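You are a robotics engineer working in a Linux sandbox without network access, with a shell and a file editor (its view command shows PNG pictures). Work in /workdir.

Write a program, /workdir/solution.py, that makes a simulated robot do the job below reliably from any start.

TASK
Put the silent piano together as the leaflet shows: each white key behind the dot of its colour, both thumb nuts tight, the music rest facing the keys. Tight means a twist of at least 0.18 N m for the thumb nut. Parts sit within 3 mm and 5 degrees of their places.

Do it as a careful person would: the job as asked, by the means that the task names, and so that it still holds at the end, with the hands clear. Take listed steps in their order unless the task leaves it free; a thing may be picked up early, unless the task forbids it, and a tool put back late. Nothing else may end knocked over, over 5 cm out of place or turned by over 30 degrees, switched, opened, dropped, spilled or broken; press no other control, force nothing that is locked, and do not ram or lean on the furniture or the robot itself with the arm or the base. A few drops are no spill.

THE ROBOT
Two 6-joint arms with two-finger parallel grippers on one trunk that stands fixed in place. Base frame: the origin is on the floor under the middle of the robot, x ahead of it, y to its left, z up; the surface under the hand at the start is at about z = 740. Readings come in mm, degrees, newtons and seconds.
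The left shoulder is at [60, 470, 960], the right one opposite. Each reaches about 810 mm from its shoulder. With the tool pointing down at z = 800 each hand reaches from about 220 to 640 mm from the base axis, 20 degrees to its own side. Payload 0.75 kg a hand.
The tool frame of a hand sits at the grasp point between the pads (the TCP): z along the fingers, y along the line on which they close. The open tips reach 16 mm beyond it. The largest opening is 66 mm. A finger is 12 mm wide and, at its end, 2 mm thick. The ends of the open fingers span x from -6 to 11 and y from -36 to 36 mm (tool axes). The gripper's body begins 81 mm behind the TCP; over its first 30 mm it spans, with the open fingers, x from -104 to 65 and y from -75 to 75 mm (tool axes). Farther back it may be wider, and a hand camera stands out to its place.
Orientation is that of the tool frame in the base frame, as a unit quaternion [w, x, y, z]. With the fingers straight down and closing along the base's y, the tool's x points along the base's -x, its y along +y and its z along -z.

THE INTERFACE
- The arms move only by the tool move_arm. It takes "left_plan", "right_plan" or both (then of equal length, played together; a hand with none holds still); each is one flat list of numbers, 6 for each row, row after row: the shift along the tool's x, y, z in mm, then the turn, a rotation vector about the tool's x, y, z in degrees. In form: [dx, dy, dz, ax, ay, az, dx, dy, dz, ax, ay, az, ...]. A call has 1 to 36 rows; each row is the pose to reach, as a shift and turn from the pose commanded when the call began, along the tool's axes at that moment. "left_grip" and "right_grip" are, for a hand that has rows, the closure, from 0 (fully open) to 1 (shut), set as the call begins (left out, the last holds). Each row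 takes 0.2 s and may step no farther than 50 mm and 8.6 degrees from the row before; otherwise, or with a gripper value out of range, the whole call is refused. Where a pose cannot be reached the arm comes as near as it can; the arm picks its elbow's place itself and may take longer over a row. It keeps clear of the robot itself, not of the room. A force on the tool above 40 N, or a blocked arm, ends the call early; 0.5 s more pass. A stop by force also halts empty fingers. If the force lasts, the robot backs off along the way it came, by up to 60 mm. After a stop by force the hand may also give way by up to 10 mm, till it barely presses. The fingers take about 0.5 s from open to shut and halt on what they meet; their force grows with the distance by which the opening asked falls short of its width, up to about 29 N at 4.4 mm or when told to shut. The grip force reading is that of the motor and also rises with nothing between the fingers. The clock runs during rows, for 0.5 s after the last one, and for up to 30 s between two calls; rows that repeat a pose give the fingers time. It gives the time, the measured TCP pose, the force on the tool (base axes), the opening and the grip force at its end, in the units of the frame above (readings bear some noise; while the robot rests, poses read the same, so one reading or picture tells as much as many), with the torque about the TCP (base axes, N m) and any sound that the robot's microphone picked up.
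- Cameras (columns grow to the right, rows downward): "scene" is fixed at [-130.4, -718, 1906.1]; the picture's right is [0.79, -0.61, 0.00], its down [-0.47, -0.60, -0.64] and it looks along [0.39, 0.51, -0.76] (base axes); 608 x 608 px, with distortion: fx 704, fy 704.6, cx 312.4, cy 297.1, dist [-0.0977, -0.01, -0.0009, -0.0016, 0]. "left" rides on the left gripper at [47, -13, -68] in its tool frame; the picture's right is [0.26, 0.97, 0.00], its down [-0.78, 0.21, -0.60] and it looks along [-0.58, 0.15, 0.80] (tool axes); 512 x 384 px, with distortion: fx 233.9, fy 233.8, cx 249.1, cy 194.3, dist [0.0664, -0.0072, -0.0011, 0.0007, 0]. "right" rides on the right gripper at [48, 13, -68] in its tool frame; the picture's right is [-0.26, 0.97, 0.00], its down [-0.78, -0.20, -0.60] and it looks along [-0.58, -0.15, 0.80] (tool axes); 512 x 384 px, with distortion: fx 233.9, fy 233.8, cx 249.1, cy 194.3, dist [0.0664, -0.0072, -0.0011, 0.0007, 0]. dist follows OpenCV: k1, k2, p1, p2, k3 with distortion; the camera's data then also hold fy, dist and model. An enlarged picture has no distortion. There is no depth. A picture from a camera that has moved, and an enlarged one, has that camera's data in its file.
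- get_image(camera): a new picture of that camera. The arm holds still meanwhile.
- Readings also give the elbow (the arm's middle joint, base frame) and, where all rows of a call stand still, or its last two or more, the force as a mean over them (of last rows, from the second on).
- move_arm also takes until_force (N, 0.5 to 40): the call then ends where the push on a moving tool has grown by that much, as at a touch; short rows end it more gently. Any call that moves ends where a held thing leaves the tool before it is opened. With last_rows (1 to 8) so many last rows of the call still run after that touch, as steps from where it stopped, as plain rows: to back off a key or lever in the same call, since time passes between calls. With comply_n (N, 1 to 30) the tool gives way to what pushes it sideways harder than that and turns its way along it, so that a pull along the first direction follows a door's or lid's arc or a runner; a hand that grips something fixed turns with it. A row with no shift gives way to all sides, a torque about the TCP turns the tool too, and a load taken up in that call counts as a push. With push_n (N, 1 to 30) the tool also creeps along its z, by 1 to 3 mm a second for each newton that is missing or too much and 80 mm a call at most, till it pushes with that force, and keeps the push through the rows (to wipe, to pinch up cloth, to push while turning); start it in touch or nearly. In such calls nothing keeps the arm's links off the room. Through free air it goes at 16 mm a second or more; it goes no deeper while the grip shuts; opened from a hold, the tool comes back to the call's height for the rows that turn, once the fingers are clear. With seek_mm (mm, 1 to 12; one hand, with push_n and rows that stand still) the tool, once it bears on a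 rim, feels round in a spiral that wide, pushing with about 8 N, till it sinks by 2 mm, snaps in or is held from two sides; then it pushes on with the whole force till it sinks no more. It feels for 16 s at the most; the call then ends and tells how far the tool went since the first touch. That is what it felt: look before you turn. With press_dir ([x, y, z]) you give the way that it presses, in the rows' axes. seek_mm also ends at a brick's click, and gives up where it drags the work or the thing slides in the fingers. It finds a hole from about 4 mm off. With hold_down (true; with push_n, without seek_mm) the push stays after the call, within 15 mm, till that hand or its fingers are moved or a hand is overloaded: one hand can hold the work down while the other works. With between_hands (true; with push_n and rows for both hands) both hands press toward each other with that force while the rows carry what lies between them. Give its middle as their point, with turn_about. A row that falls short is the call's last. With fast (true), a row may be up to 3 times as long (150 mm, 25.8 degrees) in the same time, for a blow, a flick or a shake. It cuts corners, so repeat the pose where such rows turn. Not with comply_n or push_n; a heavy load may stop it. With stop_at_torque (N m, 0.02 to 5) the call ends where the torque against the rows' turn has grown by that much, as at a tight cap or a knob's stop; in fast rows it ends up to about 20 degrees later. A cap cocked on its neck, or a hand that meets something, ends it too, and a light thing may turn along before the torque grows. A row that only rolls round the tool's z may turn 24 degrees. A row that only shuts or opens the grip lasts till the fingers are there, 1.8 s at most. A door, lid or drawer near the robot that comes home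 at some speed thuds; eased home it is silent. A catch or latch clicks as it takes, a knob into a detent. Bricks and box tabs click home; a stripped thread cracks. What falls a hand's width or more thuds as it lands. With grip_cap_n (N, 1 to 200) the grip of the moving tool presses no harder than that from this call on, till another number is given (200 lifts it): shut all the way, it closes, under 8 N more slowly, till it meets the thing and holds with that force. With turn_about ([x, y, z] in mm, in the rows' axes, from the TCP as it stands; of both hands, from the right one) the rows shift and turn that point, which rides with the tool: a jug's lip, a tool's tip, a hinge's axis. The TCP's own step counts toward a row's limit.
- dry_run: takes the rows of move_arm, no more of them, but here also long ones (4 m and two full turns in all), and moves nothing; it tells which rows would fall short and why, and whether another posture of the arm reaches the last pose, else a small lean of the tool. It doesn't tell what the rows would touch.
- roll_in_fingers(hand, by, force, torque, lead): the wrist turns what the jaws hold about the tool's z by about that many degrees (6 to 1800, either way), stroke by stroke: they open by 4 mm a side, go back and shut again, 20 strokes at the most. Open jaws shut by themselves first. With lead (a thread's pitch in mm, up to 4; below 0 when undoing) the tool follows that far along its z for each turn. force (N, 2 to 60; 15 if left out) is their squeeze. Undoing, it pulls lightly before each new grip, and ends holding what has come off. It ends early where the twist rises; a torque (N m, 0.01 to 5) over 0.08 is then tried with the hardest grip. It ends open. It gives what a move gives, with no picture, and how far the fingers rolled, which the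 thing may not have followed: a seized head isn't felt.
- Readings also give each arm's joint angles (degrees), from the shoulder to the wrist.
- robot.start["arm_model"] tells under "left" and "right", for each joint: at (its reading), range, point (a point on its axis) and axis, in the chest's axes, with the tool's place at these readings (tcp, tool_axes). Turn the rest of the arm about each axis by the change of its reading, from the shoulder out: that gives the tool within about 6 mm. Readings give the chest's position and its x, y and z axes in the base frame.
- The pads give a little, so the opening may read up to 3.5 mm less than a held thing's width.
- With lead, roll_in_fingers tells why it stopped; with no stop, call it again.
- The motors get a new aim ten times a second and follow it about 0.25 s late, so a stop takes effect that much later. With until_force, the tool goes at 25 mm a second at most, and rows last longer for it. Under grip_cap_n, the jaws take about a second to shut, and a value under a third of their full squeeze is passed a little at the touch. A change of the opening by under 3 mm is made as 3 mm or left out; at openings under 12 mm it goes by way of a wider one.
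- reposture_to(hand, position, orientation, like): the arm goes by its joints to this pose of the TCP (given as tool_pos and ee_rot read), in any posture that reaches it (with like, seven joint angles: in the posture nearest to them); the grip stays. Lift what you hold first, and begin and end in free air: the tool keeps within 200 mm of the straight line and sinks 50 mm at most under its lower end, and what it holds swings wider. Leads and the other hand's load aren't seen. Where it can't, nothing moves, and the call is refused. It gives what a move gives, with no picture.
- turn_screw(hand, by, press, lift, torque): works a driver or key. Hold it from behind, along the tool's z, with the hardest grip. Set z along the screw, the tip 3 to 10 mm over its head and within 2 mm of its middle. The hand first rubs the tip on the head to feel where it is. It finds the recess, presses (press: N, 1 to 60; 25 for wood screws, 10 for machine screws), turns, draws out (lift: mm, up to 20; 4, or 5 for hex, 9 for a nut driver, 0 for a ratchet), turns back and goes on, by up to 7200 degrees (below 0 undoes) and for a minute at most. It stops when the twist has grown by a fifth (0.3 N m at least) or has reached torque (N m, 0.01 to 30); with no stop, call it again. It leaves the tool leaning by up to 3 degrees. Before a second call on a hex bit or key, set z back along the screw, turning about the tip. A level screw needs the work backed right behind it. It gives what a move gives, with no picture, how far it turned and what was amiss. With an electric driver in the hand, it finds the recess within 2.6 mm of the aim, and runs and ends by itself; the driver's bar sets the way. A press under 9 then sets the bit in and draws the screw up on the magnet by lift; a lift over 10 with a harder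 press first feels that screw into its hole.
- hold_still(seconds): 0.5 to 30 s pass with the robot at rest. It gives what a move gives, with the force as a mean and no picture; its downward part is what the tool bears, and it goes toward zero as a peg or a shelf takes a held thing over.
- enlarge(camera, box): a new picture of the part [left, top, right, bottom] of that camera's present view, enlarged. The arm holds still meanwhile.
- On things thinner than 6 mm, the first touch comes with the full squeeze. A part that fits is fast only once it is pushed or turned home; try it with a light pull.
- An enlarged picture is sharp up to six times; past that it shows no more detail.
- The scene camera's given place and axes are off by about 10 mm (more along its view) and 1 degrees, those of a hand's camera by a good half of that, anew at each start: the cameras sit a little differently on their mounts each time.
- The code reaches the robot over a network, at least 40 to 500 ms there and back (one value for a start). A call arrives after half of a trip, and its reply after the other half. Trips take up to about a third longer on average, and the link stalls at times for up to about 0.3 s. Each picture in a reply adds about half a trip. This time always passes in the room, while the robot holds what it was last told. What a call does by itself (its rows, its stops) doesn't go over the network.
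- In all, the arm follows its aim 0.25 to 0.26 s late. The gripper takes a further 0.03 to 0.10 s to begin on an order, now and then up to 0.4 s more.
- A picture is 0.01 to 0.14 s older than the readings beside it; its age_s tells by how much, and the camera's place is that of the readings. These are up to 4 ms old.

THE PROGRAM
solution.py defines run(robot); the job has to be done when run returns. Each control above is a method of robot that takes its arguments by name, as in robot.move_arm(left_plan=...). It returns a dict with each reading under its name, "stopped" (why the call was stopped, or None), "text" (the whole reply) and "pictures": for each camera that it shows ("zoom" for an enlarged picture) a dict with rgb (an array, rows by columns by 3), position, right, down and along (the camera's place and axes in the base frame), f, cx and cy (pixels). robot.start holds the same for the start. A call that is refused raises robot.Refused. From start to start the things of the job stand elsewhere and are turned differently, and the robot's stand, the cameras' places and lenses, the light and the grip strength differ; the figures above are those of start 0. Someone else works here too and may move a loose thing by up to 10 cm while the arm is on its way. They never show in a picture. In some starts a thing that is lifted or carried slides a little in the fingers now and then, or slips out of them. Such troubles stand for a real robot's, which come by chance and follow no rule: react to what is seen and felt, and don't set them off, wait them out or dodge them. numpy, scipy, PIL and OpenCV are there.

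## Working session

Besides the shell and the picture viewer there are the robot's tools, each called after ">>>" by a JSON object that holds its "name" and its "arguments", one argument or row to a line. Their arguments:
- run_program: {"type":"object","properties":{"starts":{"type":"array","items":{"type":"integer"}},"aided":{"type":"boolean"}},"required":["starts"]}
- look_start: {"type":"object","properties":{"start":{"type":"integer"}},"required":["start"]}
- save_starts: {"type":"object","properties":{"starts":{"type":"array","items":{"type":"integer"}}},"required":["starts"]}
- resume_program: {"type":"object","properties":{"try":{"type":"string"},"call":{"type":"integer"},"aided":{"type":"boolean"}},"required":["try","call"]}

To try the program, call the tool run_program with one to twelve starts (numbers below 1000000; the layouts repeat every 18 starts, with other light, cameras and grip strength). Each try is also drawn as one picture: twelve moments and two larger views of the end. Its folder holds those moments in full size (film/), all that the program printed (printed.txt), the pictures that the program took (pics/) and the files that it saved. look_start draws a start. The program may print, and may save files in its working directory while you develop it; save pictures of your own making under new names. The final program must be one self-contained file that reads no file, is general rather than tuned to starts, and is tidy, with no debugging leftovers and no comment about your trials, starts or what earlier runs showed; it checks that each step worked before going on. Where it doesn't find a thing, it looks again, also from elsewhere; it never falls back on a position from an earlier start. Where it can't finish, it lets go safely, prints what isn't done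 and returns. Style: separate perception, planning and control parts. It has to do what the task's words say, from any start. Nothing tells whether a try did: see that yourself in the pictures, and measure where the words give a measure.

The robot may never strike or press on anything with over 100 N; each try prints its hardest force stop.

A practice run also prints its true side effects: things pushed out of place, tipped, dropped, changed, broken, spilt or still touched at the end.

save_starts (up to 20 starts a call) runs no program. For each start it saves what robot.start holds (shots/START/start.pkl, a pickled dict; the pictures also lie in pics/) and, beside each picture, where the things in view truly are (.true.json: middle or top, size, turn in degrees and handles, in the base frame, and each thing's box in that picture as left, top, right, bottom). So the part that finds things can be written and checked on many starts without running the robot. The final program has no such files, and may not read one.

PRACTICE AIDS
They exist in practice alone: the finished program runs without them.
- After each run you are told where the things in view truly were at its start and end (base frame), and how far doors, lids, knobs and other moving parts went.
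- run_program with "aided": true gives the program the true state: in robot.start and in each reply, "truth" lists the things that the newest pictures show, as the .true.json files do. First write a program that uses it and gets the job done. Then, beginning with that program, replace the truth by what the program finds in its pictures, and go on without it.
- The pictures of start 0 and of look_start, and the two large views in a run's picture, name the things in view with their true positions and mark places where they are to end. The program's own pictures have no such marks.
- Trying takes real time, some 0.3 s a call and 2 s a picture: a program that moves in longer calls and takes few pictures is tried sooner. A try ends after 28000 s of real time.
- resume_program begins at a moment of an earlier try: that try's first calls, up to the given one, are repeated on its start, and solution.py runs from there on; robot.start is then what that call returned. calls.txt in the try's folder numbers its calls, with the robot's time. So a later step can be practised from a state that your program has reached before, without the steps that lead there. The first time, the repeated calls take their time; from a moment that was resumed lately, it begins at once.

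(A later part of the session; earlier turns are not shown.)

```bash
cd /workdir && cat src/d_scene.py
```

```text
# ======================================================================
# Perception: calibrating the arms, and keeping track of the parts
# ======================================================================

class Calibration:
    """Finds the arms' errors from repeated sightings of parts that lie still on the table."""

    PRIOR = np.array([0.5, 0.5, 0.5, 1.4, 1.6, 2.0, 4.0, 5.0, 4.0, 0.4, 0.4, 0.4, 2.0, 2.0, 2.5, 0.3, 0.5, 0.1])
    MODEL_ERROR = spread_of(0.3, 0.3, 0.5, 0.2, 0.2, 0.1)
    PLANAR = [0, 1, 5]

    def __init__(self, chains):
        self.chains, self.landmarks, self.sightings = chains, [], []
        self.covariance = np.diag(np.tile(self.PRIOR, 2) ** 2)

    def new_landmark(self, T):
        self.landmarks.append(level(T))
        self.covariance = np.pad(self.covariance, (0, 3))
        self.covariance[-3:, -3:] = spread_of(30, 30, 10)
        return len(self.landmarks) - 1

    def add(self, picture, landmark, fit):
        values, axes = np.linalg.eigh(fit.information)
        values = np.maximum(values, 1e-6)
        noise = axes @ np.diag(1 / values) @ axes.T + self.MODEL_ERROR
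        seen = inverse(picture.pose) @ fit.pose
        offset = axes @ (axes.T @ fit.gradient / values)
        self.sightings.append((picture, landmark, seen, np.linalg.inv(np.linalg.cholesky(noise)), offset))

    def slopes(self, hand, q, T, landmark=None):
        """How a thing at T seems to move, in its own axes, with each unknown."""
        chain, first = self.chains[hand], 18 * HANDS.index(hand)
        slopes = np.zeros((6, len(self.covariance)))
        slopes[:, first:first + 18] = -adjoint(inverse(T) @ chain.camera(q)) @ chain.sensitivity(q)
        if landmark is not None:
            slopes[self.PLANAR, 36 + 3 * landmark + np.arange(3)] = 1
        return slopes

    def spread(self, hand, q, T, landmark=None):
        slopes = self.slopes(hand, q, T, landmark)
        return slopes @ self.covariance @ slopes.T

    def doubt(self, hand):
        """The standard deviation (mm) of a camera's place on its hand, the worst way."""
        first = 18 * HANDS.index(hand) + 6
        return np.sqrt(np.linalg.eigvalsh(self.covariance[first:first + 3, first:first + 3])[-1])

    def solve(self):
        stiffness = np.r_[np.tile(self.PRIOR, 2), np.full(3 * len(self.landmarks), 50.0)] ** -2
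        for round_ in range(4):
            errors = np.concatenate([self.chains[hand].errors for hand in HANDS])
            normal, pull = np.diag(stiffness), stiffness * np.pad(errors, (0, len(stiffness) - 36))
            for picture, landmark, seen, root, offset in self.sightings:
                T = self.landmarks[landmark]
                miss = root @ (to_vector(inverse(self.chains[picture.hand].camera(picture.q) @ seen) @ T) + offset)
                slopes = root @ self.slopes(picture.hand, picture.q, T, landmark)
                weight = 1 / (1 + miss @ miss / 12) if round_ else 1.0
                normal += weight * slopes.T @ slopes
                pull += weight * slopes.T @ miss
            self.covariance = np.linalg.inv(normal)
            step = -self.covariance @ pull
            for hand, change in zip(HANDS, step[:36].reshape(2, 18)):
                self.chains[hand].errors += change
            for index, (x, y, yaw) in enumerate(step[36:].reshape(-1, 3)):
                self.landmarks[index] = self.landmarks[index] @ shift(x, y) @ turn("z", yaw)


class Part:
    """A thing of the kit. `pose` is None while it is not known where it is."""

    def __init__(self, name, kind, shape, grasps=(), note=None):
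        self.name, self.kind, self.note, self.shape, self.template = name, kind, note, shape, Template(shape)
        self.grasps = [grasp for grasp in grasps if not shape.contains(apply(grasp.hold, hand_points(grasp.opening)[1]), 4).any()]
        self.failures, self.relays, self.misses = Counter(), 0, 0
        self.pose = self.last_pose = self.landmark = None
        self.holder = self.grasp = self.in_hand = self.seat = self.stud = None

    def loose(self):
        return self.pose is not None and not (self.holder or self.seat or self.stud)

    def flat(self):
        """Whether it stands on the table the right way up."""
        return lean_of(self.pose) < 4 and abs(self.pose[2, 3] - TABLE_Z) < 5

    def lose(self):
        self.last_pose = self.last_pose if self.pose is None else self.pose
        self.pose = self.holder = None

    def covers(self, points, margin=0.0):
        """Which points lie over the part, seen from above."""
        local = apply(inverse(self.pose), points) - self.shape.middle
        return (np.abs(local[..., :2]) < self.shape.extent[:2] + margin).all(-1)


class TableMap:
    """Where the table top is, and what stands tall behind the bed (the leaflet)."""

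    CELL = 5.0
    XS, YS = np.arange(100.0, 1000.0, CELL), np.arange(-850.0, 850.0, CELL)
    CELLS = grid(XS, YS, [TABLE_Z])

    def __init__(self, pictures, scene):
        bare = np.zeros(len(self.CELLS), bool)
        for picture in pictures:
            picture.pose = scene.chains[picture.hand].camera(picture.q)
            bare |= (picture.odds()[TABLE][picture.cells(picture.pixels_of(self.CELLS))] > 0.5) \
                & (np.linalg.norm(self.CELLS - picture.pose[:3, 3], axis=1) < 750)
        bare = cv2.morphologyEx(self.image(bare), cv2.MORPH_OPEN, np.ones((3, 3), np.uint8))
        parts = self.image(np.any([part.covers(self.CELLS, 18) for part in scene.parts if part.pose is not None], axis=0))
        _, labels = cv2.connectedComponents(bare | parts)
        patch = np.isin(labels, labels[parts > 0])
        top = np.zeros_like(bare)
        cv2.fillConvexPoly(top, cv2.convexHull(cv2.findNonZero(bare * patch)), 1)
        self.inland = self.CELL * (cv2.distanceTransform(top, cv2.DIST_L2, 3) - cv2.distanceTransform(1 - top, cv2.DIST_L2, 3))
        behind = self.CELLS - scene.bed.pose[:3, 3]
        unexplained = self.image((behind[:, 0] > 130) & (np.abs(behind[:, 1]) < 380)) & (1 - (bare | parts))
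        tall = cv2.morphologyEx(unexplained, cv2.MORPH_OPEN, np.ones((9, 9), np.uint8))
        self.heights = np.minimum(5 * self.CELL * cv2.distanceTransform(tall, cv2.DIST_L2, 3), 450)

    def image(self, cells):
        return cells.reshape(len(self.XS), len(self.YS)).astype(np.uint8)

    def from_edge(self, points):
        """How far inside the table's edge points lie."""
        i = np.clip((points[..., 0] - self.XS[0]) / self.CELL + 0.5, 0, len(self.XS) - 1).astype(int)
        j = np.clip((points[..., 1] - self.YS[0]) / self.CELL + 0.5, 0, len(self.YS) - 1).astype(int)
        return self.inland[i, j]


class Scene:
    """What is known of the table and the parts on it."""

    AT_REST = spread_of(2.0, 2.0, 0.7, 0.25, 0.25, 1.0)
    NUDGED = spread_of(7.0, 7.0, 0.7, 0.25, 0.25, 4.0)
    ROUGH = spread_of(3.0, 4.0, 0.1, 0.1, 0.1, 2.0)
    IN_FINGERS = spread_of(3.0, 1.0, 2.5, 1.0, 4.0, 1.0)
    SLIPS = (shift(), turn("y", 6), turn("y", -6), shift(x=5), shift(x=-5), shift(z=4), turn("y", 14), turn("y", -14))
    ON_PINS = spread_of(0.3, 0.3, 3.0, 1.5, 0.5, 0.15)
    ON_STUD = spread_of(0.5, 0.5, 1.0, 0.3, 0.3, 0.1)
    PERCHED = spread_of(3.0, 3.0, 3.0, 3.0, 3.0, 2.0)

    def __init__(self, chains):
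        self.chains, self.calibration, self.table = chains, Calibration(chains), None
        self.bed = Part("key bed", "bed", bed_shape())
        self.parts = [self.bed]
        self.parts += [Part(f"{name} key", "white", white_key_shape(note), white_key_grasps(note), note)
                       for note, name in enumerate(DOT_NAMES)]
        self.parts += [Part("black key", "black", black_key_shape(), black_key_grasps()) for _ in BLACK_PINS]
        self.parts += [Part("key rail", "rail", rail_shape(), rail_grasps())]
        self.parts += [Part("thumb nut", "nut", nut_shape(), nut_grasps()) for _ in range(2)]
        self.parts += [Part("music rest", "rest", rest_shape(), rest_grasps())]
        self.seats, self.hints = seats_on_bed(), []

    def missing(self):
        return [part for part in self.parts if part.pose is None]

    def held(self):
        return next((part for part in self.parts if part.holder), None)

    def open_seats(self, part):
        taken = [other.seat or other.stud for other in self.parts]
        return [seat for seat in self.seats if (seat.kind, seat.note) == (part.kind, part.note) and seat not in taken]

    def bodies(self, without=None):
        return [(part.shape, part.pose) for part in self.parts
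                if part is not without and part.pose is not None and part.seat is None]

    def obstacles(self):
        """What the hands have to keep clear of; a lost part counts as lying where it was."""
        places = ((part, part.last_pose if part.pose is None else part.pose) for part in self.parts)
        return [(part, T) for part, T in places if T is not None and not (part.holder or part.seat)]

    def join(self, part, seat):
        """Count a part as seated: from now on it is a piece of the bed's shape."""
        part.seat, part.stud = seat, None
        self.bed.shape = Shape(bed_shape().solids + [solid.moved(other.seat.pose) for other in self.parts
                                                     if other.seat for solid in other.shape.solids])
        self.bed.template = Template(self.bed.shape)

    # ----- from afar -----

    def track(self, picture, part, spread):
        """Fit a part near where it is thought to be. Returns the fit if it is good, and
        whether the picture shows that the part is gone."""
        if part.template.support(picture, part.pose)[0].max() < 0.3:
            return None, False
        blur = np.sqrt(spread[0, 0] + spread[1, 1] + 4 * spread[5, 5])
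        start = part.template.polish(picture, part.pose, spread) if blur > 4 else None
        fit = Fit(picture, part.shape, part.pose, spread, self.bodies(part), start)
        shown, agreement = part.template.support(picture, fit.pose)
        if fit.share > 0.55 and agreement > 0.2:
            return fit, False
        return None, shown.mean() > 0.5 and len(fit.edges.ids) > 25 and fit.share < 0.35 and agreement < 0

    def explained(self, model, T):
        """Whether a part at T would lie largely where known parts are."""
        spots = apply(T, model.template.points[model.template.materials != TABLE])
        return sum(part.covers(spots, 3).mean() for part in self.parts if part.loose()) > 0.35

    def next_hint(self):
        """The corners of the likeliest thing that was glimpsed and is still unexplained."""
        kinds = [part.kind for part in self.missing()]
        self.hints = [(count, model, T) for count, model, T in self.hints if model.kind in kinds and not self.explained(model, T)]
        if not self.hints:
            return None
        _, model, T = max(self.hints, key=lambda hint: hint[0])
        self.hints = [hint for hint in self.hints if gap(hint[2], T)[0] > 25]
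        return apply(T, model.shape.middle + model.shape.extent * grid((-1, 0, 1), (-1, 0, 1), (-1, 1)))

    def likelihood(self, points):
        """How likely a missing part is to lie at each point: near where it was, else around the bed."""
        centre = (self.bed.last_pose if self.bed.pose is None else self.bed.pose)[:3, 3]
        odds = np.exp(-(((points - centre) / (330, 650, np.inf)) ** 2).sum(1))
        for part in self.missing():
            if part.last_pose is not None:
                odds += 30 * np.exp(-(((points - apply(part.last_pose, part.shape.middle)) / (120, 120, np.inf)) ** 2).sum(1))
        return odds

    def still_open(self, picture, points):
        """How much doubt a picture leaves about what lies at each point."""
        pixels = picture.pixels_of(points)
        shown = picture.shows(pixels, 12) & (np.linalg.norm(points - picture.pose[:3, 3], axis=1) < 500)
        busy = cv2.blur(np.float32(picture.odds()[IVORY:].max(0) > 0.3), (17, 17))[picture.cells(pixels)] > 0.15
        known = np.any([part.covers(points, 15) for part in self.parts if part.loose()] or [shown & False], axis=0)
        return np.where(shown, np.where(busy & ~known, 0.65, 0.2), 1.0)

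    def discover(self, picture, kind):
        """Look all over a picture for the missing parts of a kind; yields each with its fit.

        What looks right but isn't shown well enough is noted as a hint for the next view.
        """
        missing = [part for part in self.missing() if part.kind == kind]
        known = [part for part in self.parts if part.loose()]

        def free(places):
            near = np.linalg.norm(places - picture.pose[:3, 3], axis=1) < 620
            return near & ~np.any([part.covers(places) for part in known] or [~near], axis=0)

        model = self.parts[2] if kind == "white" else missing[0]
        for guess in model.template.candidates(picture, TABLE_Z, free, len(missing) + 2):
            waiting = [part for part in missing if part.pose is None]
            if not waiting or self.explained(model, guess):
                continue
            spread = self.ROUGH + self.calibration.spread(picture.hand, picture.q, guess)
            start = model.template.polish(picture, guess, spread)
            note = dot_colour(picture, start) if kind == "white" else None
            part = next((part for part in waiting if part.note == note), None)
            fit = Fit(picture, (part or model).shape, guess, 4 * spread, self.bodies(part), start)
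            shown, agreement = (part or model).template.support(picture, fit.pose)
            if part and fit.pinned and fit.share > 0.58 and agreement > 0.3 and shown.min() > 0.3 and shown.mean() > 0.45:
                part.pose = fit.pose
                yield part, fit
            elif fit.count > 30 and fit.share > 0.4 and agreement > 0.5:
                self.hints.append((fit.count, model, fit.pose))

    def study(self, picture):
        """Use a picture of the untouched table to calibrate the arms and to find the parts."""
        calibration = self.calibration
        for kinds in (("bed",), STEPS):
            self.place(picture)
            for part in [part for part in self.parts if part.kind in kinds and part.pose is not None]:
                spread = calibration.spread(picture.hand, picture.q, part.pose, part.landmark)
                fit, gone = self.track(picture, part, 2 * spread + self.AT_REST / 4)
                if fit:
                    calibration.add(picture, part.landmark, fit)
                elif gone:
                    part.lose()
            for kind in kinds:
                if any(part.kind == kind for part in self.missing()) and (kind == "bed" or self.bed.pose is not None):
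                    for part, fit in self.discover(picture, kind):
                        part.landmark = calibration.new_landmark(fit.pose)
                        calibration.add(picture, part.landmark, fit)
            calibration.solve()
        self.place(picture)

    def place(self, picture):
        """Bring the parts and a picture's camera up to date with the calibration."""
        for part in self.parts:
            if part.pose is not None:
                part.pose = self.calibration.landmarks[part.landmark]
        picture.place(self.chains[picture.hand], int(4 + 3 * self.calibration.doubt(picture.hand)))

    def review(self, picture):
        """Use a picture, once the arms are calibrated, to see what has moved and what was missing."""
        for part in [part for part in self.parts if part.loose() and part.flat()]:
            fit, gone = self.track(picture, part, self.AT_REST)
            if gone:
                part.lose()
            elif fit and fit.pinned:
                part.pose = level(fit.pose)
        for kind in ("bed",) + STEPS:
            if any(part.kind == kind for part in self.missing()):
                list(self.discover(picture, kind))

    # ----- from close by -----

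    def refit(self, picture, part, guess, spread, start=None):
        fit = Fit(picture, part.shape, guess, spread, self.bodies(part), start, (8.0, 4.0, 2.0, 1.5))
        return fit if fit.count >= 25 and fit.share > 0.5 else None

    def confirm(self, picture, part):
        """Sharpen the pose of a part that lies still; it is lost if it isn't there."""
        guess, spreads = (level(part.pose), (self.AT_REST, self.NUDGED)) if part.flat() else (part.pose, (self.PERCHED,) * 2)
        fit = self.refit(picture, part, guess, spreads[0]) \
            or self.refit(picture, part, guess, spreads[1], part.template.polish(picture, guess, spreads[1]))
        if fit is None:
            part.lose()
            raise Trouble(f"the {part.name} isn't where it was")
        part.pose = fit.pose

    def follow_bed(self, picture):
        """Follow the bed, which the work shifts a little, as far as a picture shows it."""
        fit = self.refit(picture, self.bed, level(self.bed.pose), self.AT_REST)
        if fit:
            self.bed.pose = fit.pose
        elif len(Edges(picture, self.bed.shape, self.bed.pose, self.bodies(self.bed)).ids) > 70:
            self.confirm(picture, self.bed)

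    def measure_hold(self, picture, part):
        """See how a part lies in the fingers; it counts as lying as before unless the picture shows otherwise."""
        tool = self.chains[part.holder].tool(picture.q)
        guess, to_part = tool @ part.in_hand, adjoint(inverse(part.in_hand) @ PAD)
        spread = to_part @ self.IN_FINGERS @ to_part.T
        fit = self.refit(picture, part, guess, spread / 12)
        for slip in self.SLIPS:
            if fit is None or fit.share < 0.88:
                other = self.refit(picture, part, guess, spread, tool @ PAD @ slip @ inverse(PAD) @ part.in_hand)
                if other and other.merit() > (1.1 * fit.merit() + 4 if fit else 30):
                    fit = other
        part.pose = guess if fit is None else fit.pose
        part.in_hand = inverse(tool) @ part.pose

    def above_seat(self, picture, part, seat):
        """How far a part that was let go stands above its seat at its highest hole; None if it isn't seen on its pins."""
        self.follow_bed(picture)
        guess = seat.nearest(self.bed.pose, part.pose)
        fits = [self.refit(picture, part, guess, self.ON_PINS, raised(guess, share * seat.depth)) for share in (0, 0.3, 0.6)]
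        if not any(fits):
            return None
        part.pose = max(filter(None, fits), key=Fit.merit).pose
        return seat.offsets(self.bed.pose, part.pose)[:, 2].max()

    def height_on_stud(self, picture, nut, height):
        """How high a nut, thought to be about `height` above its seat, rides on its stud; None if it doesn't show there."""
        nut.pose = raised(self.bed.pose @ nut.stud.pose, height)
        self.follow_bed(picture)
        nut.pose = raised(self.bed.pose @ nut.stud.pose, height)
        fit = self.refit(picture, nut, nut.pose, self.ON_STUD)
        if fit is None:
            return None
        nut.pose = fit.pose
        return nut.stud.offsets(self.bed.pose, nut.pose)[0, 2]
```

```bash
cd /workdir && cat src/e_plan.py src/f_moves.py
```

```text
# ======================================================================
# Planning: clearances, routes and views
# ======================================================================

def underside(shape):
    """Points all over a shape's bounding box, leaving out its inside."""
    axes = [np.linspace(low, high, int((high - low) / 12) + 2) for low, high in zip(shape.low, shape.high)]
    points = grid(*axes)
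    return points[np.isclose(np.abs(points - shape.middle), shape.extent).sum(1) >= 2]


class Relief:
    """The heights of everything on the table, to check clearances against."""

    ORIGIN, SIZE = np.array([100.0, -850.0]), (900, 1700)
    ARM_FOOT = ((125, 25.0), (80, 250.0))
    TRUNK_FRONT, TRUNK_HEIGHT = 178, 92.0

    def __init__(self, scene, without=(), reserved=()):
        self.table = scene.table
        heights = np.zeros(self.SIZE, np.float32)
        bodies = [(part.shape, T) for part, T in scene.obstacles() if part not in without]
        tops = [apply(T, solid.corners()) for shape, T in [*bodies, *reserved] for solid in shape.solids]
        for corners in sorted(tops, key=lambda corners: corners[:, 2].max()):
            outline = cv2.convexHull(np.round(8 * (corners[:, 1::-1] - self.ORIGIN[::-1])).astype(np.int32))
            cv2.fillConvexPoly(heights, outline, float(corners[:, 2].max() - TABLE_Z), shift=3)
        for chain in scene.chains.values():
            for radius, height in self.ARM_FOOT:
                cv2.circle(heights, np.round(chain.shoulder[1::-1] - self.ORIGIN[::-1]).astype(int).tolist(), radius, height, -1)
        trunk = heights[:self.TRUNK_FRONT - int(self.ORIGIN[0])]
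        trunk[:] = np.maximum(trunk, self.TRUNK_HEIGHT)
        if self.table is not None:
            heights = np.maximum(heights, cv2.resize(self.table.heights, self.SIZE[::-1]))
        self.near = cv2.dilate(heights, np.ones((5, 5), np.uint8))
        self.wide = cv2.dilate(heights, np.ones((15, 15), np.uint8))

    def room(self, poses, points, wide=True):
        """For each pose, how far the lowest of the points stays above what is under it."""
        world = points @ np.swapaxes(poses[..., :3, :3], -1, -2) + poses[..., None, :3, 3]
        cells = np.clip(world[..., :2] - self.ORIGIN + 0.5, 0, np.array(self.SIZE) - 1).astype(int)
        return (world[..., 2] - TABLE_Z - (self.wide if wide else self.near)[cells[..., 0], cells[..., 1]]).min(-1)

    def hand_room(self, tools, opening):
        """Height to spare under a hand that works close to things."""
        ends, others = hand_points(round(opening))
        return np.minimum(self.room(tools, ends, wide=False), self.room(tools, others) - 5)


def straight(chain, start, goal, step=8.0):
    """Joint angles along the straight way between two tool poses."""
    distance, angle = gap(start, goal)
    count = int(max(distance / step, angle / 3)) + 1
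    return chain.joints(np.stack([between(start, goal, k / count) for k in range(1, count + 1)]))


def swings(chain, start, goal):
    """Ways between two postures: first one that turns about the vertical, then the joints' own."""
    count = int(np.abs((goal - start) * (2, 2, 2, 1, 1, 1)).max() / 4) + 2
    fractions = np.linspace(0, 1, count + 1)[1:]
    A, B = chain.tool(start), chain.tool(goal)
    by_joints = goal[0] - start[0] - goal[5] + start[5]
    heading = by_joints + wrap(yaw_of(B @ turn("z", 90)) - yaw_of(A @ turn("z", 90)) - by_joints)
    wrists = [(T @ shift(z=-chain.HAND))[:3, 3] for T in (A, B)]
    ends = [pose(rotation=T[:3, :3]) for T in (A, turn("z", -heading) @ B)]
    yield chain.joints(np.stack([pose(wrists[0] + f * (wrists[1] - wrists[0])) @ turn("z", f * heading)
                                 @ between(*ends, f) @ shift(z=chain.HAND) for f in fractions]))
    yield start + fractions[:, None] * (goal - start)


def route(chain, relief, start, goal, opening, load=None):
    """A free way from one posture to another: up, across as low as will do, and down.

    `load` is the held part, which has to stay over the table. Returns the joint angles, or None.
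    """
    points = np.concatenate(hand_points(round(opening)))
    if load is not None:
        points = np.concatenate([points, apply(load.in_hand, underside(load.shape))])
    ends = [chain.tool(start), chain.tool(goal)]

    def across(a, b):
        for way in swings(chain, a, b):
            if chain.slack(way).min() > -2 and np.abs(np.diff(way, axis=0)).max() < 30:
                tools = np.stack([chain.tool(q) for q in way])
                if relief.room(tools, points).min() > 12 and (load is None or over_table(tools)):
                    return way

    def over_table(tools):
        inland = relief.table.from_edge((tools @ load.in_hand @ np.r_[load.shape.middle, 1])[:, :3])
        return inland.min() >= min(inland[0], inland[-1], 50) - 8

    lifts = [max(0.0, 18 - relief.room(T, points)) for T in ends]
    levels = [T[2, 3] + min(lift, 90.0) for T, lift in zip(ends, lifts)]
    for extra in (0, 15, 35, 60, 90, 130):
        tops = [raised(T, max(level, min(levels) + extra) - T[2, 3]) for T, level in zip(ends, levels)]
        up, down = straight(chain, ends[0], tops[0]), straight(chain, tops[1], ends[1])
        a, b = up[-1], chain.joints(tops[1])
        if min(chain.slack(np.vstack([up, down, b]))) < -2:
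            break
        stops = [[]] if extra < 60 else [[]] + [[q] for q in detours(chain, a, b)]
        for stop in stops:
            legs = [across(*leg) for leg in zip([a] + stop, stop + [b])]
            if all(leg is not None for leg in legs):
                return np.vstack([up, *legs, down])
    return None


def detours(chain, start, goal):
    """Postures beside the way between two others."""
    middles = (chain.tool(q) for q in ((start + goal) / 2, 0.8 * start + 0.2 * goal, 0.2 * start + 0.8 * goal))
    postures = [chain.joints(shift(x, 0, z) @ middle) for middle in middles
                for x, z in ((-60, 0), (60, 0), (-130, 20), (0, 80), (-100, 100))]
    return [q for q in postures if chain.slack(q) > 0]


class Views:
    """A stock of postures, high over the near half of the table, from which a hand can look."""

    def __init__(self, chain, side):
        rng = np.random.default_rng(0)
        draws = rng.uniform((220, -60, 890, -180, -10, -25), (440, 640, 1080, 180, 50, 25), (4000, 6))
        tools = np.stack([pointing((x, side * y, z), *angles) for x, y, z, *angles in draws])
        postures = chain.joints(tools)
        usable = (chain.slack(postures) > 6) & (postures[:, 2] > 28) & (np.abs(postures[:, 3]) < 70)
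        self.chain, self.postures, self.tools = chain, postures[usable], tools[usable]

    def sight(self, lens, points, farthest):
        """Which points each posture would show, through the lens of an earlier picture."""
        cameras = self.tools @ self.chain.camera_in_tool()
        offsets = points - cameras[:, None, :3, 3]
        distances = np.linalg.norm(offsets, axis=2)
        return lens.shows(lens.project(offsets @ cameras[:, :3, :3]), 12) \
            & (distances < farthest) & (-offsets[..., 2] > 0.66 * distances)

    def travel(self, q):
        return np.abs((self.postures - q) * (2, 2, 2, 1, 1, 1)).max(1)

    def worth(self, lens, points, interest, q):
        """How much of interest each posture would show, for the way there from `q`."""
        return (self.sight(lens, points, 480) + 0.4 * self.sight(lens, points, 340)) @ interest / (1 + self.travel(q) / 1500)


# ======================================================================
# Planning: which hand takes which part how, and where it puts it
# ======================================================================

Hold = namedtuple("Hold", "hand grasp hold cost")
Pick = namedtuple("Pick", "part hand grasp cost spot")
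Delivery = namedtuple("Delivery", "pose seat lift")
HOVER = 36.0
LEAST_STROKE = 60
RELAY_COST = 1.5
TRIES_PER_HOLD = 3


def strain(chain, tools, margin=3.0):
    """How hard tool poses, and those just above them, are to reach: 0 at ease, infinite out of reach."""
    q = chain.joints(np.stack([tools, raised(tools, HOVER)]))
    stretch = np.maximum(52 - q[..., 2], 0) / 20
    cramp = np.maximum(14 - np.minimum(q - chain.LOW, chain.HIGH - q)[..., [0, 1, 3, 4, 5]], 0) / 12
    cost = stretch ** 2 + (cramp ** 2).sum(-1)
    return np.where((chain.slack(q) > margin) & (q[..., 2] > 19 + 2 * margin), cost, np.inf).max(0)


def stroke_range(chain, relief, axis, hold):
    """How far (degrees) a hand that holds a nut can swing about its upright `axis`, clockwise and back."""
    limits = []
    for sign in (-1, 1):
        angles = sign * np.arange(0.0, 330.0, 5.0)
        tools = np.stack([axis @ turn("z", angle) @ hold for angle in angles])
        q, room = chain.joints(raised(tools, 8)), relief.room(tools, hand_points(36)[1])
        good = (chain.slack(q) > 2) & (q[:, 2] > min(26, q[0, 2] - 4)) & (room > min(6, room[0] - 1))
        good[1:] &= np.abs(np.diff(q, axis=0)).max(1) < 20
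        limits.append(angles[max(np.argmin(np.r_[good, False]) - 1, 0)])
    return limits


class Planner:
    """Chooses grasps and places for the scene as it stands."""

    SPOTS = np.stack([shift(x, y, TABLE_Z) @ turn("z", yaw) for x, y, yaw
                      in grid(np.arange(225.0, 620, 26), np.arange(-420.0, 421, 28), np.arange(0.0, 360, 30))])
    BESIDE_BED = np.stack([turn("z", side) @ shift(x, y) @ turn("z", yaw) for side, x, y, yaw
                           in grid((0, 180), np.arange(-160.0, 161, 20), np.arange(156.0, 200, 5), (0, 90, 180, 270))])

    def __init__(self, scene):
        self.scene, self.chains, self.relief = scene, scene.chains, Relief(scene)
        self.known_takers = {}

    def seating(self, part, hand, grasp, hold, margin=3.0):
        """The best way to seat a part that is held so, and its cost."""
        options = [(np.inf, None)]
        for seat in self.scene.open_seats(part) if grasp.exact else ():
            goals = seat.poses(self.scene.bed.pose)
            tools = raised(goals, min(seat.depth, 12)) @ hold
            costs = strain(self.chains[hand], tools, margin) + grasp.cost
            lifts = np.maximum(2.0 - self.relief.hand_room(goals @ hold, grasp.release), 0.0)
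            costs[lifts > max(seat.depth - 5 - margin, 4 - margin)] = np.inf
            if part.kind == "nut":
                steps = LEAST_STROKE // 15
                costs = np.max([np.roll(costs, step) for step in range(steps + 1)], axis=0)
                roll = self.chains[hand].joints(tools)[:, 5]
                costs = costs + np.nan_to_num(roll + 170) / 600
                costs[~(np.roll(roll, steps) > roll)] = np.inf
            best = costs.argmin()
            options.append((costs[best], Delivery(goals[best], seat, lifts[best])))
        return min(options, key=lambda option: option[0])

    def takers(self, part):
        """The hands and grasps that can seat a part, with their costs."""
        if (part.kind, part.note) not in self.known_takers:
            costs, takers = {}, []
            for hand, grasp in product(HANDS, part.grasps):
                key = (hand, grasp.tilt if part.kind == "nut" else grasp)
                if key not in costs:
                    costs[key] = self.seating(part, hand, grasp, grasp.hold)[0]
                takers.append(Hold(hand, grasp, grasp.hold, costs[key]))
            self.known_takers[part.kind, part.note] = [taker for taker in takers if taker.cost < np.inf]
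        return self.known_takers[part.kind, part.note]

    def givers(self, part):
        """The hands and grasps that can lift a part from where it lies, with their costs."""
        relief = Relief(self.scene, without=[part])
        grasps = [grasp for grasp in part.grasps if relief.hand_room(part.pose @ grasp.hold, grasp.opening) > 1]
        givers = (Hold(hand, grasp, grasp.hold, strain(self.chains[hand], part.pose @ grasp.hold) + 0.3 * grasp.cost
                       + part.failures[hand, grasp]) for hand, grasp in product(HANDS, grasps))
        return [giver for giver in givers if giver.cost < np.inf]

    def direct(self, part):
        """The best way to take a part straight to its seat."""
        seating = {(taker.hand, taker.grasp): taker.cost for taker in self.takers(part)}
        picks = [Pick(part, hand, grasp, cost + seating.get((hand, grasp), np.inf), None)
                 for hand, grasp, _, cost in self.givers(part)]
        return min(picks, key=lambda pick: pick.cost, default=Pick(part, None, None, np.inf, None))

    def free_spots(self, part, relief):
        """Where on the table a part could lie, and what each place costs."""
        base = underside(part.shape)
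        base = np.c_[base, np.ones(len(base))][base[:, 2] < 1]
        spots = self.SPOTS[::12] if part.kind == "nut" else np.concatenate([self.SPOTS, level(self.scene.bed.pose) @ self.BESIDE_BED])
        spots = spots[self.scene.table.from_edge(spots @ np.r_[part.shape.middle, 1]) > 20]
        spots = spots[self.scene.table.from_edge(base @ np.swapaxes(spots, 1, 2)).min(1) > 6]
        spots = spots[relief.room(spots, base[:, :3]) > -1]
        middles = (spots @ np.r_[part.shape.middle, 1])[:, :3]
        tight = relief.room(spots, base[:, :3] + 8 * np.sign(base[:, :3] - part.shape.middle) * (1, 1, 0)) < -1
        return spots, np.linalg.norm(middles - part.pose[:3, 3], axis=1) / 600 + 15 / self.scene.table.from_edge(middles) + 0.5 * tight

    def relay(self, part, givers, without=(), reserved=()):
        """The best spot on the table for one of the `givers` to leave a part for a hand that can seat it."""
        relief, takers = Relief(self.scene, [part, *without], reserved), self.takers(part)
        spots, costs = self.free_spots(part, relief)
        best = Pick(part, None, None, np.inf, None)
        if not (givers and takers and len(spots)):
            return best
        give, take = (np.array([strain(self.chains[way.hand], spots @ way.hold) + way.cost for way in ways])
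                      for ways in (givers, takers))

        def cheapest(ways, prices, spot, margin):
            free = (k for k in np.argsort(prices)[:np.isfinite(prices).sum()]
                    if relief.hand_room(spot @ ways[k].hold, ways[k].grasp.opening + margin) > 1)
            return next(((ways[k], prices[k]) for k in free), (None, np.inf))

        bounds = costs + give.min(0) + take.min(0)
        for index in np.argsort(bounds):
            if bounds[index] >= best.cost - 0.1:
                break
            giver, price = cheapest(givers, give[:, index], spots[index], 0)
            cost = costs[index] + price + cheapest(takers, take[:, index], spots[index], 6)[1]
            if cost < best.cost:
                best = Pick(part, giver.hand, giver.grasp, cost, spots[index])
        return best

    def make_room(self, part):
        """The move that clears away what keeps a part from being passed on."""
        for kinds in (("nut",), ("nut", "rail"), STEPS):
            movable = [other for other in self.scene.parts if other.kind in kinds and other.loose() and other is not part]
            wish = self.relay(part, self.givers(part), movable)
            if wish.spot is not None:
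                room = Shape([box(*np.c_[part.shape.low - (22, 10, 0), part.shape.high + (22, 10, 0)], UNKNOWN, False)])
                outline = apply(wish.spot, underside(room))
                for other in sorted(movable, key=lambda other: -other.covers(outline, 10).sum())[:2]:
                    pick = self.relay(other, self.givers(other), reserved=[(room, wish.spot)])
                    if pick.spot is not None and other.covers(outline, 10).any():
                        return pick
        raise Trouble(f"no hand can get the {part.name} to its place")

    def next_pick(self, parts):
        """The part to fetch next, if need be only to pass it on by way of the table."""
        parts = sorted(parts, key=lambda part: abs(part.pose[1, 3]))
        best = min(map(self.direct, parts), key=lambda pick: pick.cost)
        for part in parts:
            toll = RELAY_COST * (1 + part.relays)
            if best.cost > min((taker.cost for taker in self.takers(part)), default=np.inf) + toll:
                pick = self.relay(part, self.givers(part))
                if pick.cost + toll < best.cost:
                    return pick
        return best if best.cost < np.inf else self.make_room(parts[0])

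    def delivery(self, part):
        """Where the held part goes: to its seat if the hand can get it there, else to the table."""
        hold = inverse(part.in_hand)
        cost, delivery = self.seating(part, part.holder, part.grasp, hold, margin=0.0)
        if cost < np.inf and part.misses < TRIES_PER_HOLD:
            return delivery
        spot = self.relay(part, [Hold(part.holder, part.grasp, hold, 0.0)]).spot
        return Delivery(part.last_pose if spot is None else spot, None, 0.0)
```

```bash
cd /workdir && cat src/g_arm.py src/h_job.py
```

```text
# ======================================================================
# Control: the arms
# ======================================================================

class Arm:
    """One arm, steered joint by joint so that its sag and friction are made up for."""

    WIDEST = 66.0
    WHOLE_PICTURE = (0, 0, 512, 384)
    LEAST_STEP = np.array([0.05, 0.06, 0.08, 0.15, 0.15, 0.15])
    RUN_UP = np.array([0.6, 0.0, 0.0, 0.8, 0.0, 1.0])

    def __init__(self, robot, hand):
        self.robot, self.hand = robot, hand
        start = robot.start
        shoulder = np.array(start["chest position"]) + start["arm_model"][hand]["point"][1]
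        self.side = np.sign(shoulder[1])
        self.signs = np.array([-self.side, 1, 1, -self.side, 1, -self.side])
        self.nominal = Chain(shoulder)
        self.read(start)
        lens = start["pictures"][hand]
        camera = pose(lens["position"], orthonormal(np.array([lens["right"], lens["down"], lens["along"]]).T))
        self.chain = Chain(shoulder, inverse(self.nominal.tool(self.q)) @ camera)
        self.aim, self.wanted, self.since, self.direction = None, self.q, self.q, np.zeros(6)
        self.learned, self.table_colours = np.zeros((2, 6)), []

    def read(self, reply):
        """Take the joint angles from a reply, sharpened by the finer reading of the tool's pose."""
        w, x, y, z = reply[f"{self.hand}_ee_rot"]
        tool = pose(reply[f"{self.hand}_tool_pos"], Rotation.from_quat([x, y, z, w]).as_matrix())
        q = self.signs * np.delete(reply[f"{self.hand}_joint angles"], 2)
        weights = 1 / np.array([0.12, 0.12, 0.12, 0.06, 0.06, 0.06])
        slopes = np.vstack([self.nominal.jacobian(q, tool) * weights[:, None], np.eye(6) / 0.035])
        misses = np.r_[to_vector(inverse(self.nominal.tool(q)) @ tool) * weights, np.zeros(6)]
        self.q = q + np.linalg.lstsq(slopes, misses, rcond=None)[0]
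        self.opening = float(reply[f"{self.hand}_grip_width"])

    def tool(self):
        return self.chain.tool(self.q)

    def picture(self, box=WHOLE_PICTURE):
        data = self.robot.enlarge(camera=self.hand, box=[float(edge) for edge in box])["pictures"]["zoom"]
        colour = table_colour(data["rgb"])
        if colour is not None and len(self.table_colours) < 8:
            self.table_colours.append(colour)
        gain = COLOURS[TABLE] / np.median(self.table_colours or [COLOURS[TABLE]], axis=0)
        picture = Picture(data, self.hand, self.q, self.opening, gain)
        picture.place(self.chain, 4)
        return picture

    def anchor(self):
        """Command the pose that the arm stands in, so that later rows count from a known pose."""
        aim = self.nominal.tool(self.q - self.lag(self.q, np.zeros(6)))
        x, y, z, w = Rotation.from_matrix(aim[:3, :3]).as_quat()
        self.read(self.robot.reposture_to(hand=self.hand, position=aim[:3, 3].tolist(), orientation=[w, x, y, z],
                                          like=np.insert(self.signs * self.q, 2, 0).tolist()))
        self.aim, self.wanted, self.since, self.direction = aim, self.q, self.q, np.zeros(6)

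    def lag(self, q, direction):
        """How far each joint stands beyond its command after moving that way (0: at rest)."""
        torque = self.nominal.gravity(q)
        sag = 0.2 * np.array([0, 1, 0, 0, 0, 0]) + torque * (0, 0.125, 0.17, 1.3, 1.3, 0)
        friction = np.array([0.12, 0.15, 0.5, 0.15, 0.22, 0.25]) + np.abs(torque) * (0, 0.085, 0, 0, 0, 0)
        return sag - direction * friction + ((1 + direction) * self.learned[0] + (1 - direction) * self.learned[1]) / 2

    def play(self, aims, **options):
        """Send commanded poses as rows, in as many calls as they need."""
        rows, most_turn = [], 25.0 if options.get("fast") else 8.3
        for aim in aims:
            last = rows[-1] if rows else self.aim
            distance, angle = gap(last, aim)
            count = int(max(distance / 48, angle / most_turn)) + 1
            rows += [between(last, aim, k / count) for k in range(1, count + 1)]
        while rows:
            count = 1
            while count < min(len(rows), 36) and gap(self.aim, rows[count])[1] < 178 - most_turn:
                count += 1
            plan = [float(value) for row in rows[:count] for value in to_vector(inverse(self.aim) @ row)]
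            reply = self.robot.move_arm(**{f"{self.hand}_plan": plan}, **options)
            self.read(reply)
            self.aim, rows = rows[count - 1], rows[count:]
            if reply["stopped"]:
                self.aim = None
                raise Stopped(f"the {self.hand} arm was {reply['stopped']}")

    def in_reach(self, postures):
        if np.isnan(postures).any():
            raise Trouble(f"the {self.hand} arm can't reach that far")
        return postures

    def aims(self, postures):
        """What to command so that the joints pass through these postures."""
        aims = []
        for q in postures:
            moved = np.abs(q - self.since) > self.LEAST_STEP
            self.direction = np.where(moved, np.sign(q - self.since), self.direction)
            self.since, self.wanted = np.where(moved, q, self.since), q
            aims.append(self.nominal.tool(q - self.lag(q, self.direction)))
        return aims

    def paced(self, way, pace):
        """Postures along a way at up to `pace` mm a row, closer together toward its end."""
        tools = [self.nominal.tool(q) for q in self.in_reach(way)]
        lengths = [max(distance, 4.5 * angle * pace / 30, 1e-6) for distance, angle in map(gap, tools, tools[1:])]
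        marks = np.r_[0, np.cumsum(lengths)]
        stations, stride = [marks[-1]], min(pace, 2.0)
        while stations[0] > 1.3 * stride:
            stations.insert(0, stations[0] - stride)
            stride = min(pace, 2.2 * stride)
        return np.stack([np.interp(stations, marks, angles) for angles in way.T], axis=1)

    def follow(self, way, pace=30.0, **options):
        if self.aim is None:
            self.anchor()
        self.play(self.aims(self.paced(np.vstack([self.wanted, way]), pace)), **options)

    def goal(self):
        """The pose that the tool was last sent to."""
        return self.chain.tool(self.q if self.aim is None else self.wanted)

    def slide(self, T, pace=12.0, **options):
        """Move the tool straight to a pose."""
        self.follow(straight(self.chain, self.goal(), T), pace, **options)

    def rise(self, height, pace=12.0, **options):
        self.slide(raised(self.goal(), height), pace, **options)

    def sweep(self, tools, **options):
        """Move the tool through poses, one a row."""
        if self.aim is None:
            self.anchor()
        self.play(self.aims(self.in_reach(self.chain.joints(np.stack(tools)))), **options)

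    def ease(self, T, height=12.0):
        """Come down to a pose with every joint sliding one way, which makes its friction repeatable."""
        if self.aim is None:
            self.anchor()
        top, goal, below = (self.chain.joints(raised(T, z)) for z in (height, 0, -height))
        onward = np.where(below >= goal, 1, -1)
        start = top - onward * np.maximum(self.RUN_UP - onward * (goal - top), 0) * (self.RUN_UP > 0)
        postures = np.vstack([self.paced(np.stack([self.wanted, start]), 12.0), self.paced(np.stack([start, goal]), 3.5)])
        self.play(self.aims(postures))
        miss = np.clip(self.q - goal, -0.6, 0.6)
        self.learned = np.clip(self.learned + 0.3 * miss * np.array([self.direction > 0, self.direction < 0]), -0.9, 0.9)

    def closure(self, opening):
        return {f"{self.hand}_grip": float(np.clip(1 - opening / self.WIDEST, 0, 1))}

    def grip(self, opening, **options):
        if self.aim is None:
            self.anchor()
        self.play([self.aim], **self.closure(opening), **options)


# ======================================================================
# Control: moving about and looking over the table
# ======================================================================

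class Rig:
    """Both arms and the scene they work in."""

    CELLS = grid(np.arange(220.0, 821, 30), np.arange(-720.0, 721, 30), [TABLE_Z])

    def __init__(self, robot):
        self.arms = {hand: Arm(robot, hand) for hand in HANDS}
        self.scene = Scene({hand: arm.chain for hand, arm in self.arms.items()})
        self.views = {hand: Views(arm.chain, arm.side) for hand, arm in self.arms.items()}
        self.lenses, self.survey_pictures = {}, []

    def travel(self, arm, goal, opening=None):
        """Go to a posture by a free way, with the other arm out of the way."""
        for other in self.arms.values():
            if other is not arm:
                self.park(other)
        self.go(arm, goal, opening)

    def go(self, arm, goal, opening=None):
        load = self.scene.held()
        load = load if load and load.holder == arm.hand else None
        way = route(arm.chain, Relief(self.scene), arm.q, goal, max(arm.opening, opening or 0), load)
        if way is None:
            raise Trouble(f"no free way for the {arm.hand} arm")
        arm.follow(way, 22.0 if load else 36.0, **(arm.closure(opening) if opening else {}))

    def park(self, arm):
        place = np.array([300.0, arm.side * 470.0, 960.0])
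        if np.linalg.norm(arm.tool()[:3, 3] - place) > 60:
            goal = arm.chain.joints(pointing(place, 180))
            self.go(arm, np.r_[goal[:5], np.clip(arm.q[5], -150, 150)])

    def look_from(self, arm, posture):
        self.travel(arm, posture, Arm.WIDEST)
        picture = self.lenses[arm.hand] = arm.picture()
        if self.scene.table is None:
            self.survey_pictures.append(picture)
            self.scene.study(picture)
        else:
            self.scene.review(picture)
        return picture

    def best_view(self, points, interest, used):
        """The arm and the unused posture that would show the most of interest."""
        worth = {hand: views.worth(self.lenses[hand], points, interest, self.arms[hand].q) * ~used[hand]
                 for hand, views in self.views.items()}
        hand = max(HANDS, key=lambda hand: worth[hand].max())
        best = worth[hand].argmax()
        used[hand] |= self.views[hand].travel(self.views[hand].postures[best]) < 25
        return self.arms[hand], self.views[hand].postures[best]

    def no_views(self):
        return {hand: np.zeros(len(views.postures), bool) for hand, views in self.views.items()}

    def views_of(self, shape, T, count):
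        """Pictures of a shape at T from one place after another."""
        points, used = apply(T, underside(shape)), self.no_views()
        for _ in range(count):
            arm, posture = self.best_view(points, np.ones(len(points)), used)
            self.travel(arm, posture, Arm.WIDEST)
            yield arm.picture()

    def survey(self):
        """Calibrate both arms on the bed, then look around until every part is found."""
        scene = self.scene
        for arm in self.arms.values():
            arm.grip(Arm.WIDEST)
            self.lenses[arm.hand] = arm.picture()
        interest = np.exp(-((self.CELLS[:, 0] - 450) / 220) ** 2 - (self.CELLS[:, 1] / 200) ** 2)
        for arm in self.arms.values():
            views = self.views[arm.hand]
            used = np.zeros(len(views.postures), bool)
            for _ in range(12):
                sightings = sum(picture.hand == arm.hand and landmark == scene.bed.landmark
                                for picture, landmark, *_ in scene.calibration.sightings)
                if scene.bed.pose is None:
                    sight = views.sight(self.lenses[arm.hand], self.CELLS, 520)
                    best = (sight @ interest).argmax()
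                    interest[sight[best]] *= 0.5
                elif sightings < 2 or scene.calibration.doubt(arm.hand) > 0.6:
                    best = self.telling_view(arm, used, sightings)
                else:
                    break
                used[best] = True
                self.look_from(arm, views.postures[best])
        if scene.bed.pose is None:
            raise Trouble("the key bed is not to be seen")
        self.search(least=4)
        scene.table = TableMap(self.survey_pictures, scene)

    def telling_view(self, arm, used, sightings):
        """The view of the bed that would tell the most about an arm's errors."""
        scene, views, bed = self.scene, self.views[arm.hand], self.scene.bed
        shown = views.sight(self.lenses[arm.hand], apply(bed.pose, bed.template.points), 460).mean(1) * ~used
        choices = np.nonzero(shown >= min(0.55, 0.9 * shown.max()) if sightings else shown == shown.max())[0]
        noise = 2 * scene.calibration.MODEL_ERROR
        gains = [np.linalg.slogdet(noise + scene.calibration.spread(arm.hand, q, bed.pose, bed.landmark))[1]
                 for q in views.postures[choices]]
        return choices[np.argmax(gains + 2 * shown[choices] - views.travel(arm.q)[choices] / 300)]

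    def search(self, least=0, most=16):
        """Look at the table from new places, the likeliest first, until no part is missing."""
        scene, unseen, used = self.scene, np.ones(len(self.CELLS)), self.no_views()
        for count in range(most):
            if count >= least and not scene.missing():
                return
            points = scene.next_hint()
            if points is None:
                points, interest = self.CELLS, unseen * scene.likelihood(self.CELLS)
            else:
                interest = np.ones(len(points))
            unseen *= scene.still_open(self.look_from(*self.best_view(points, interest, used)), self.CELLS)
```

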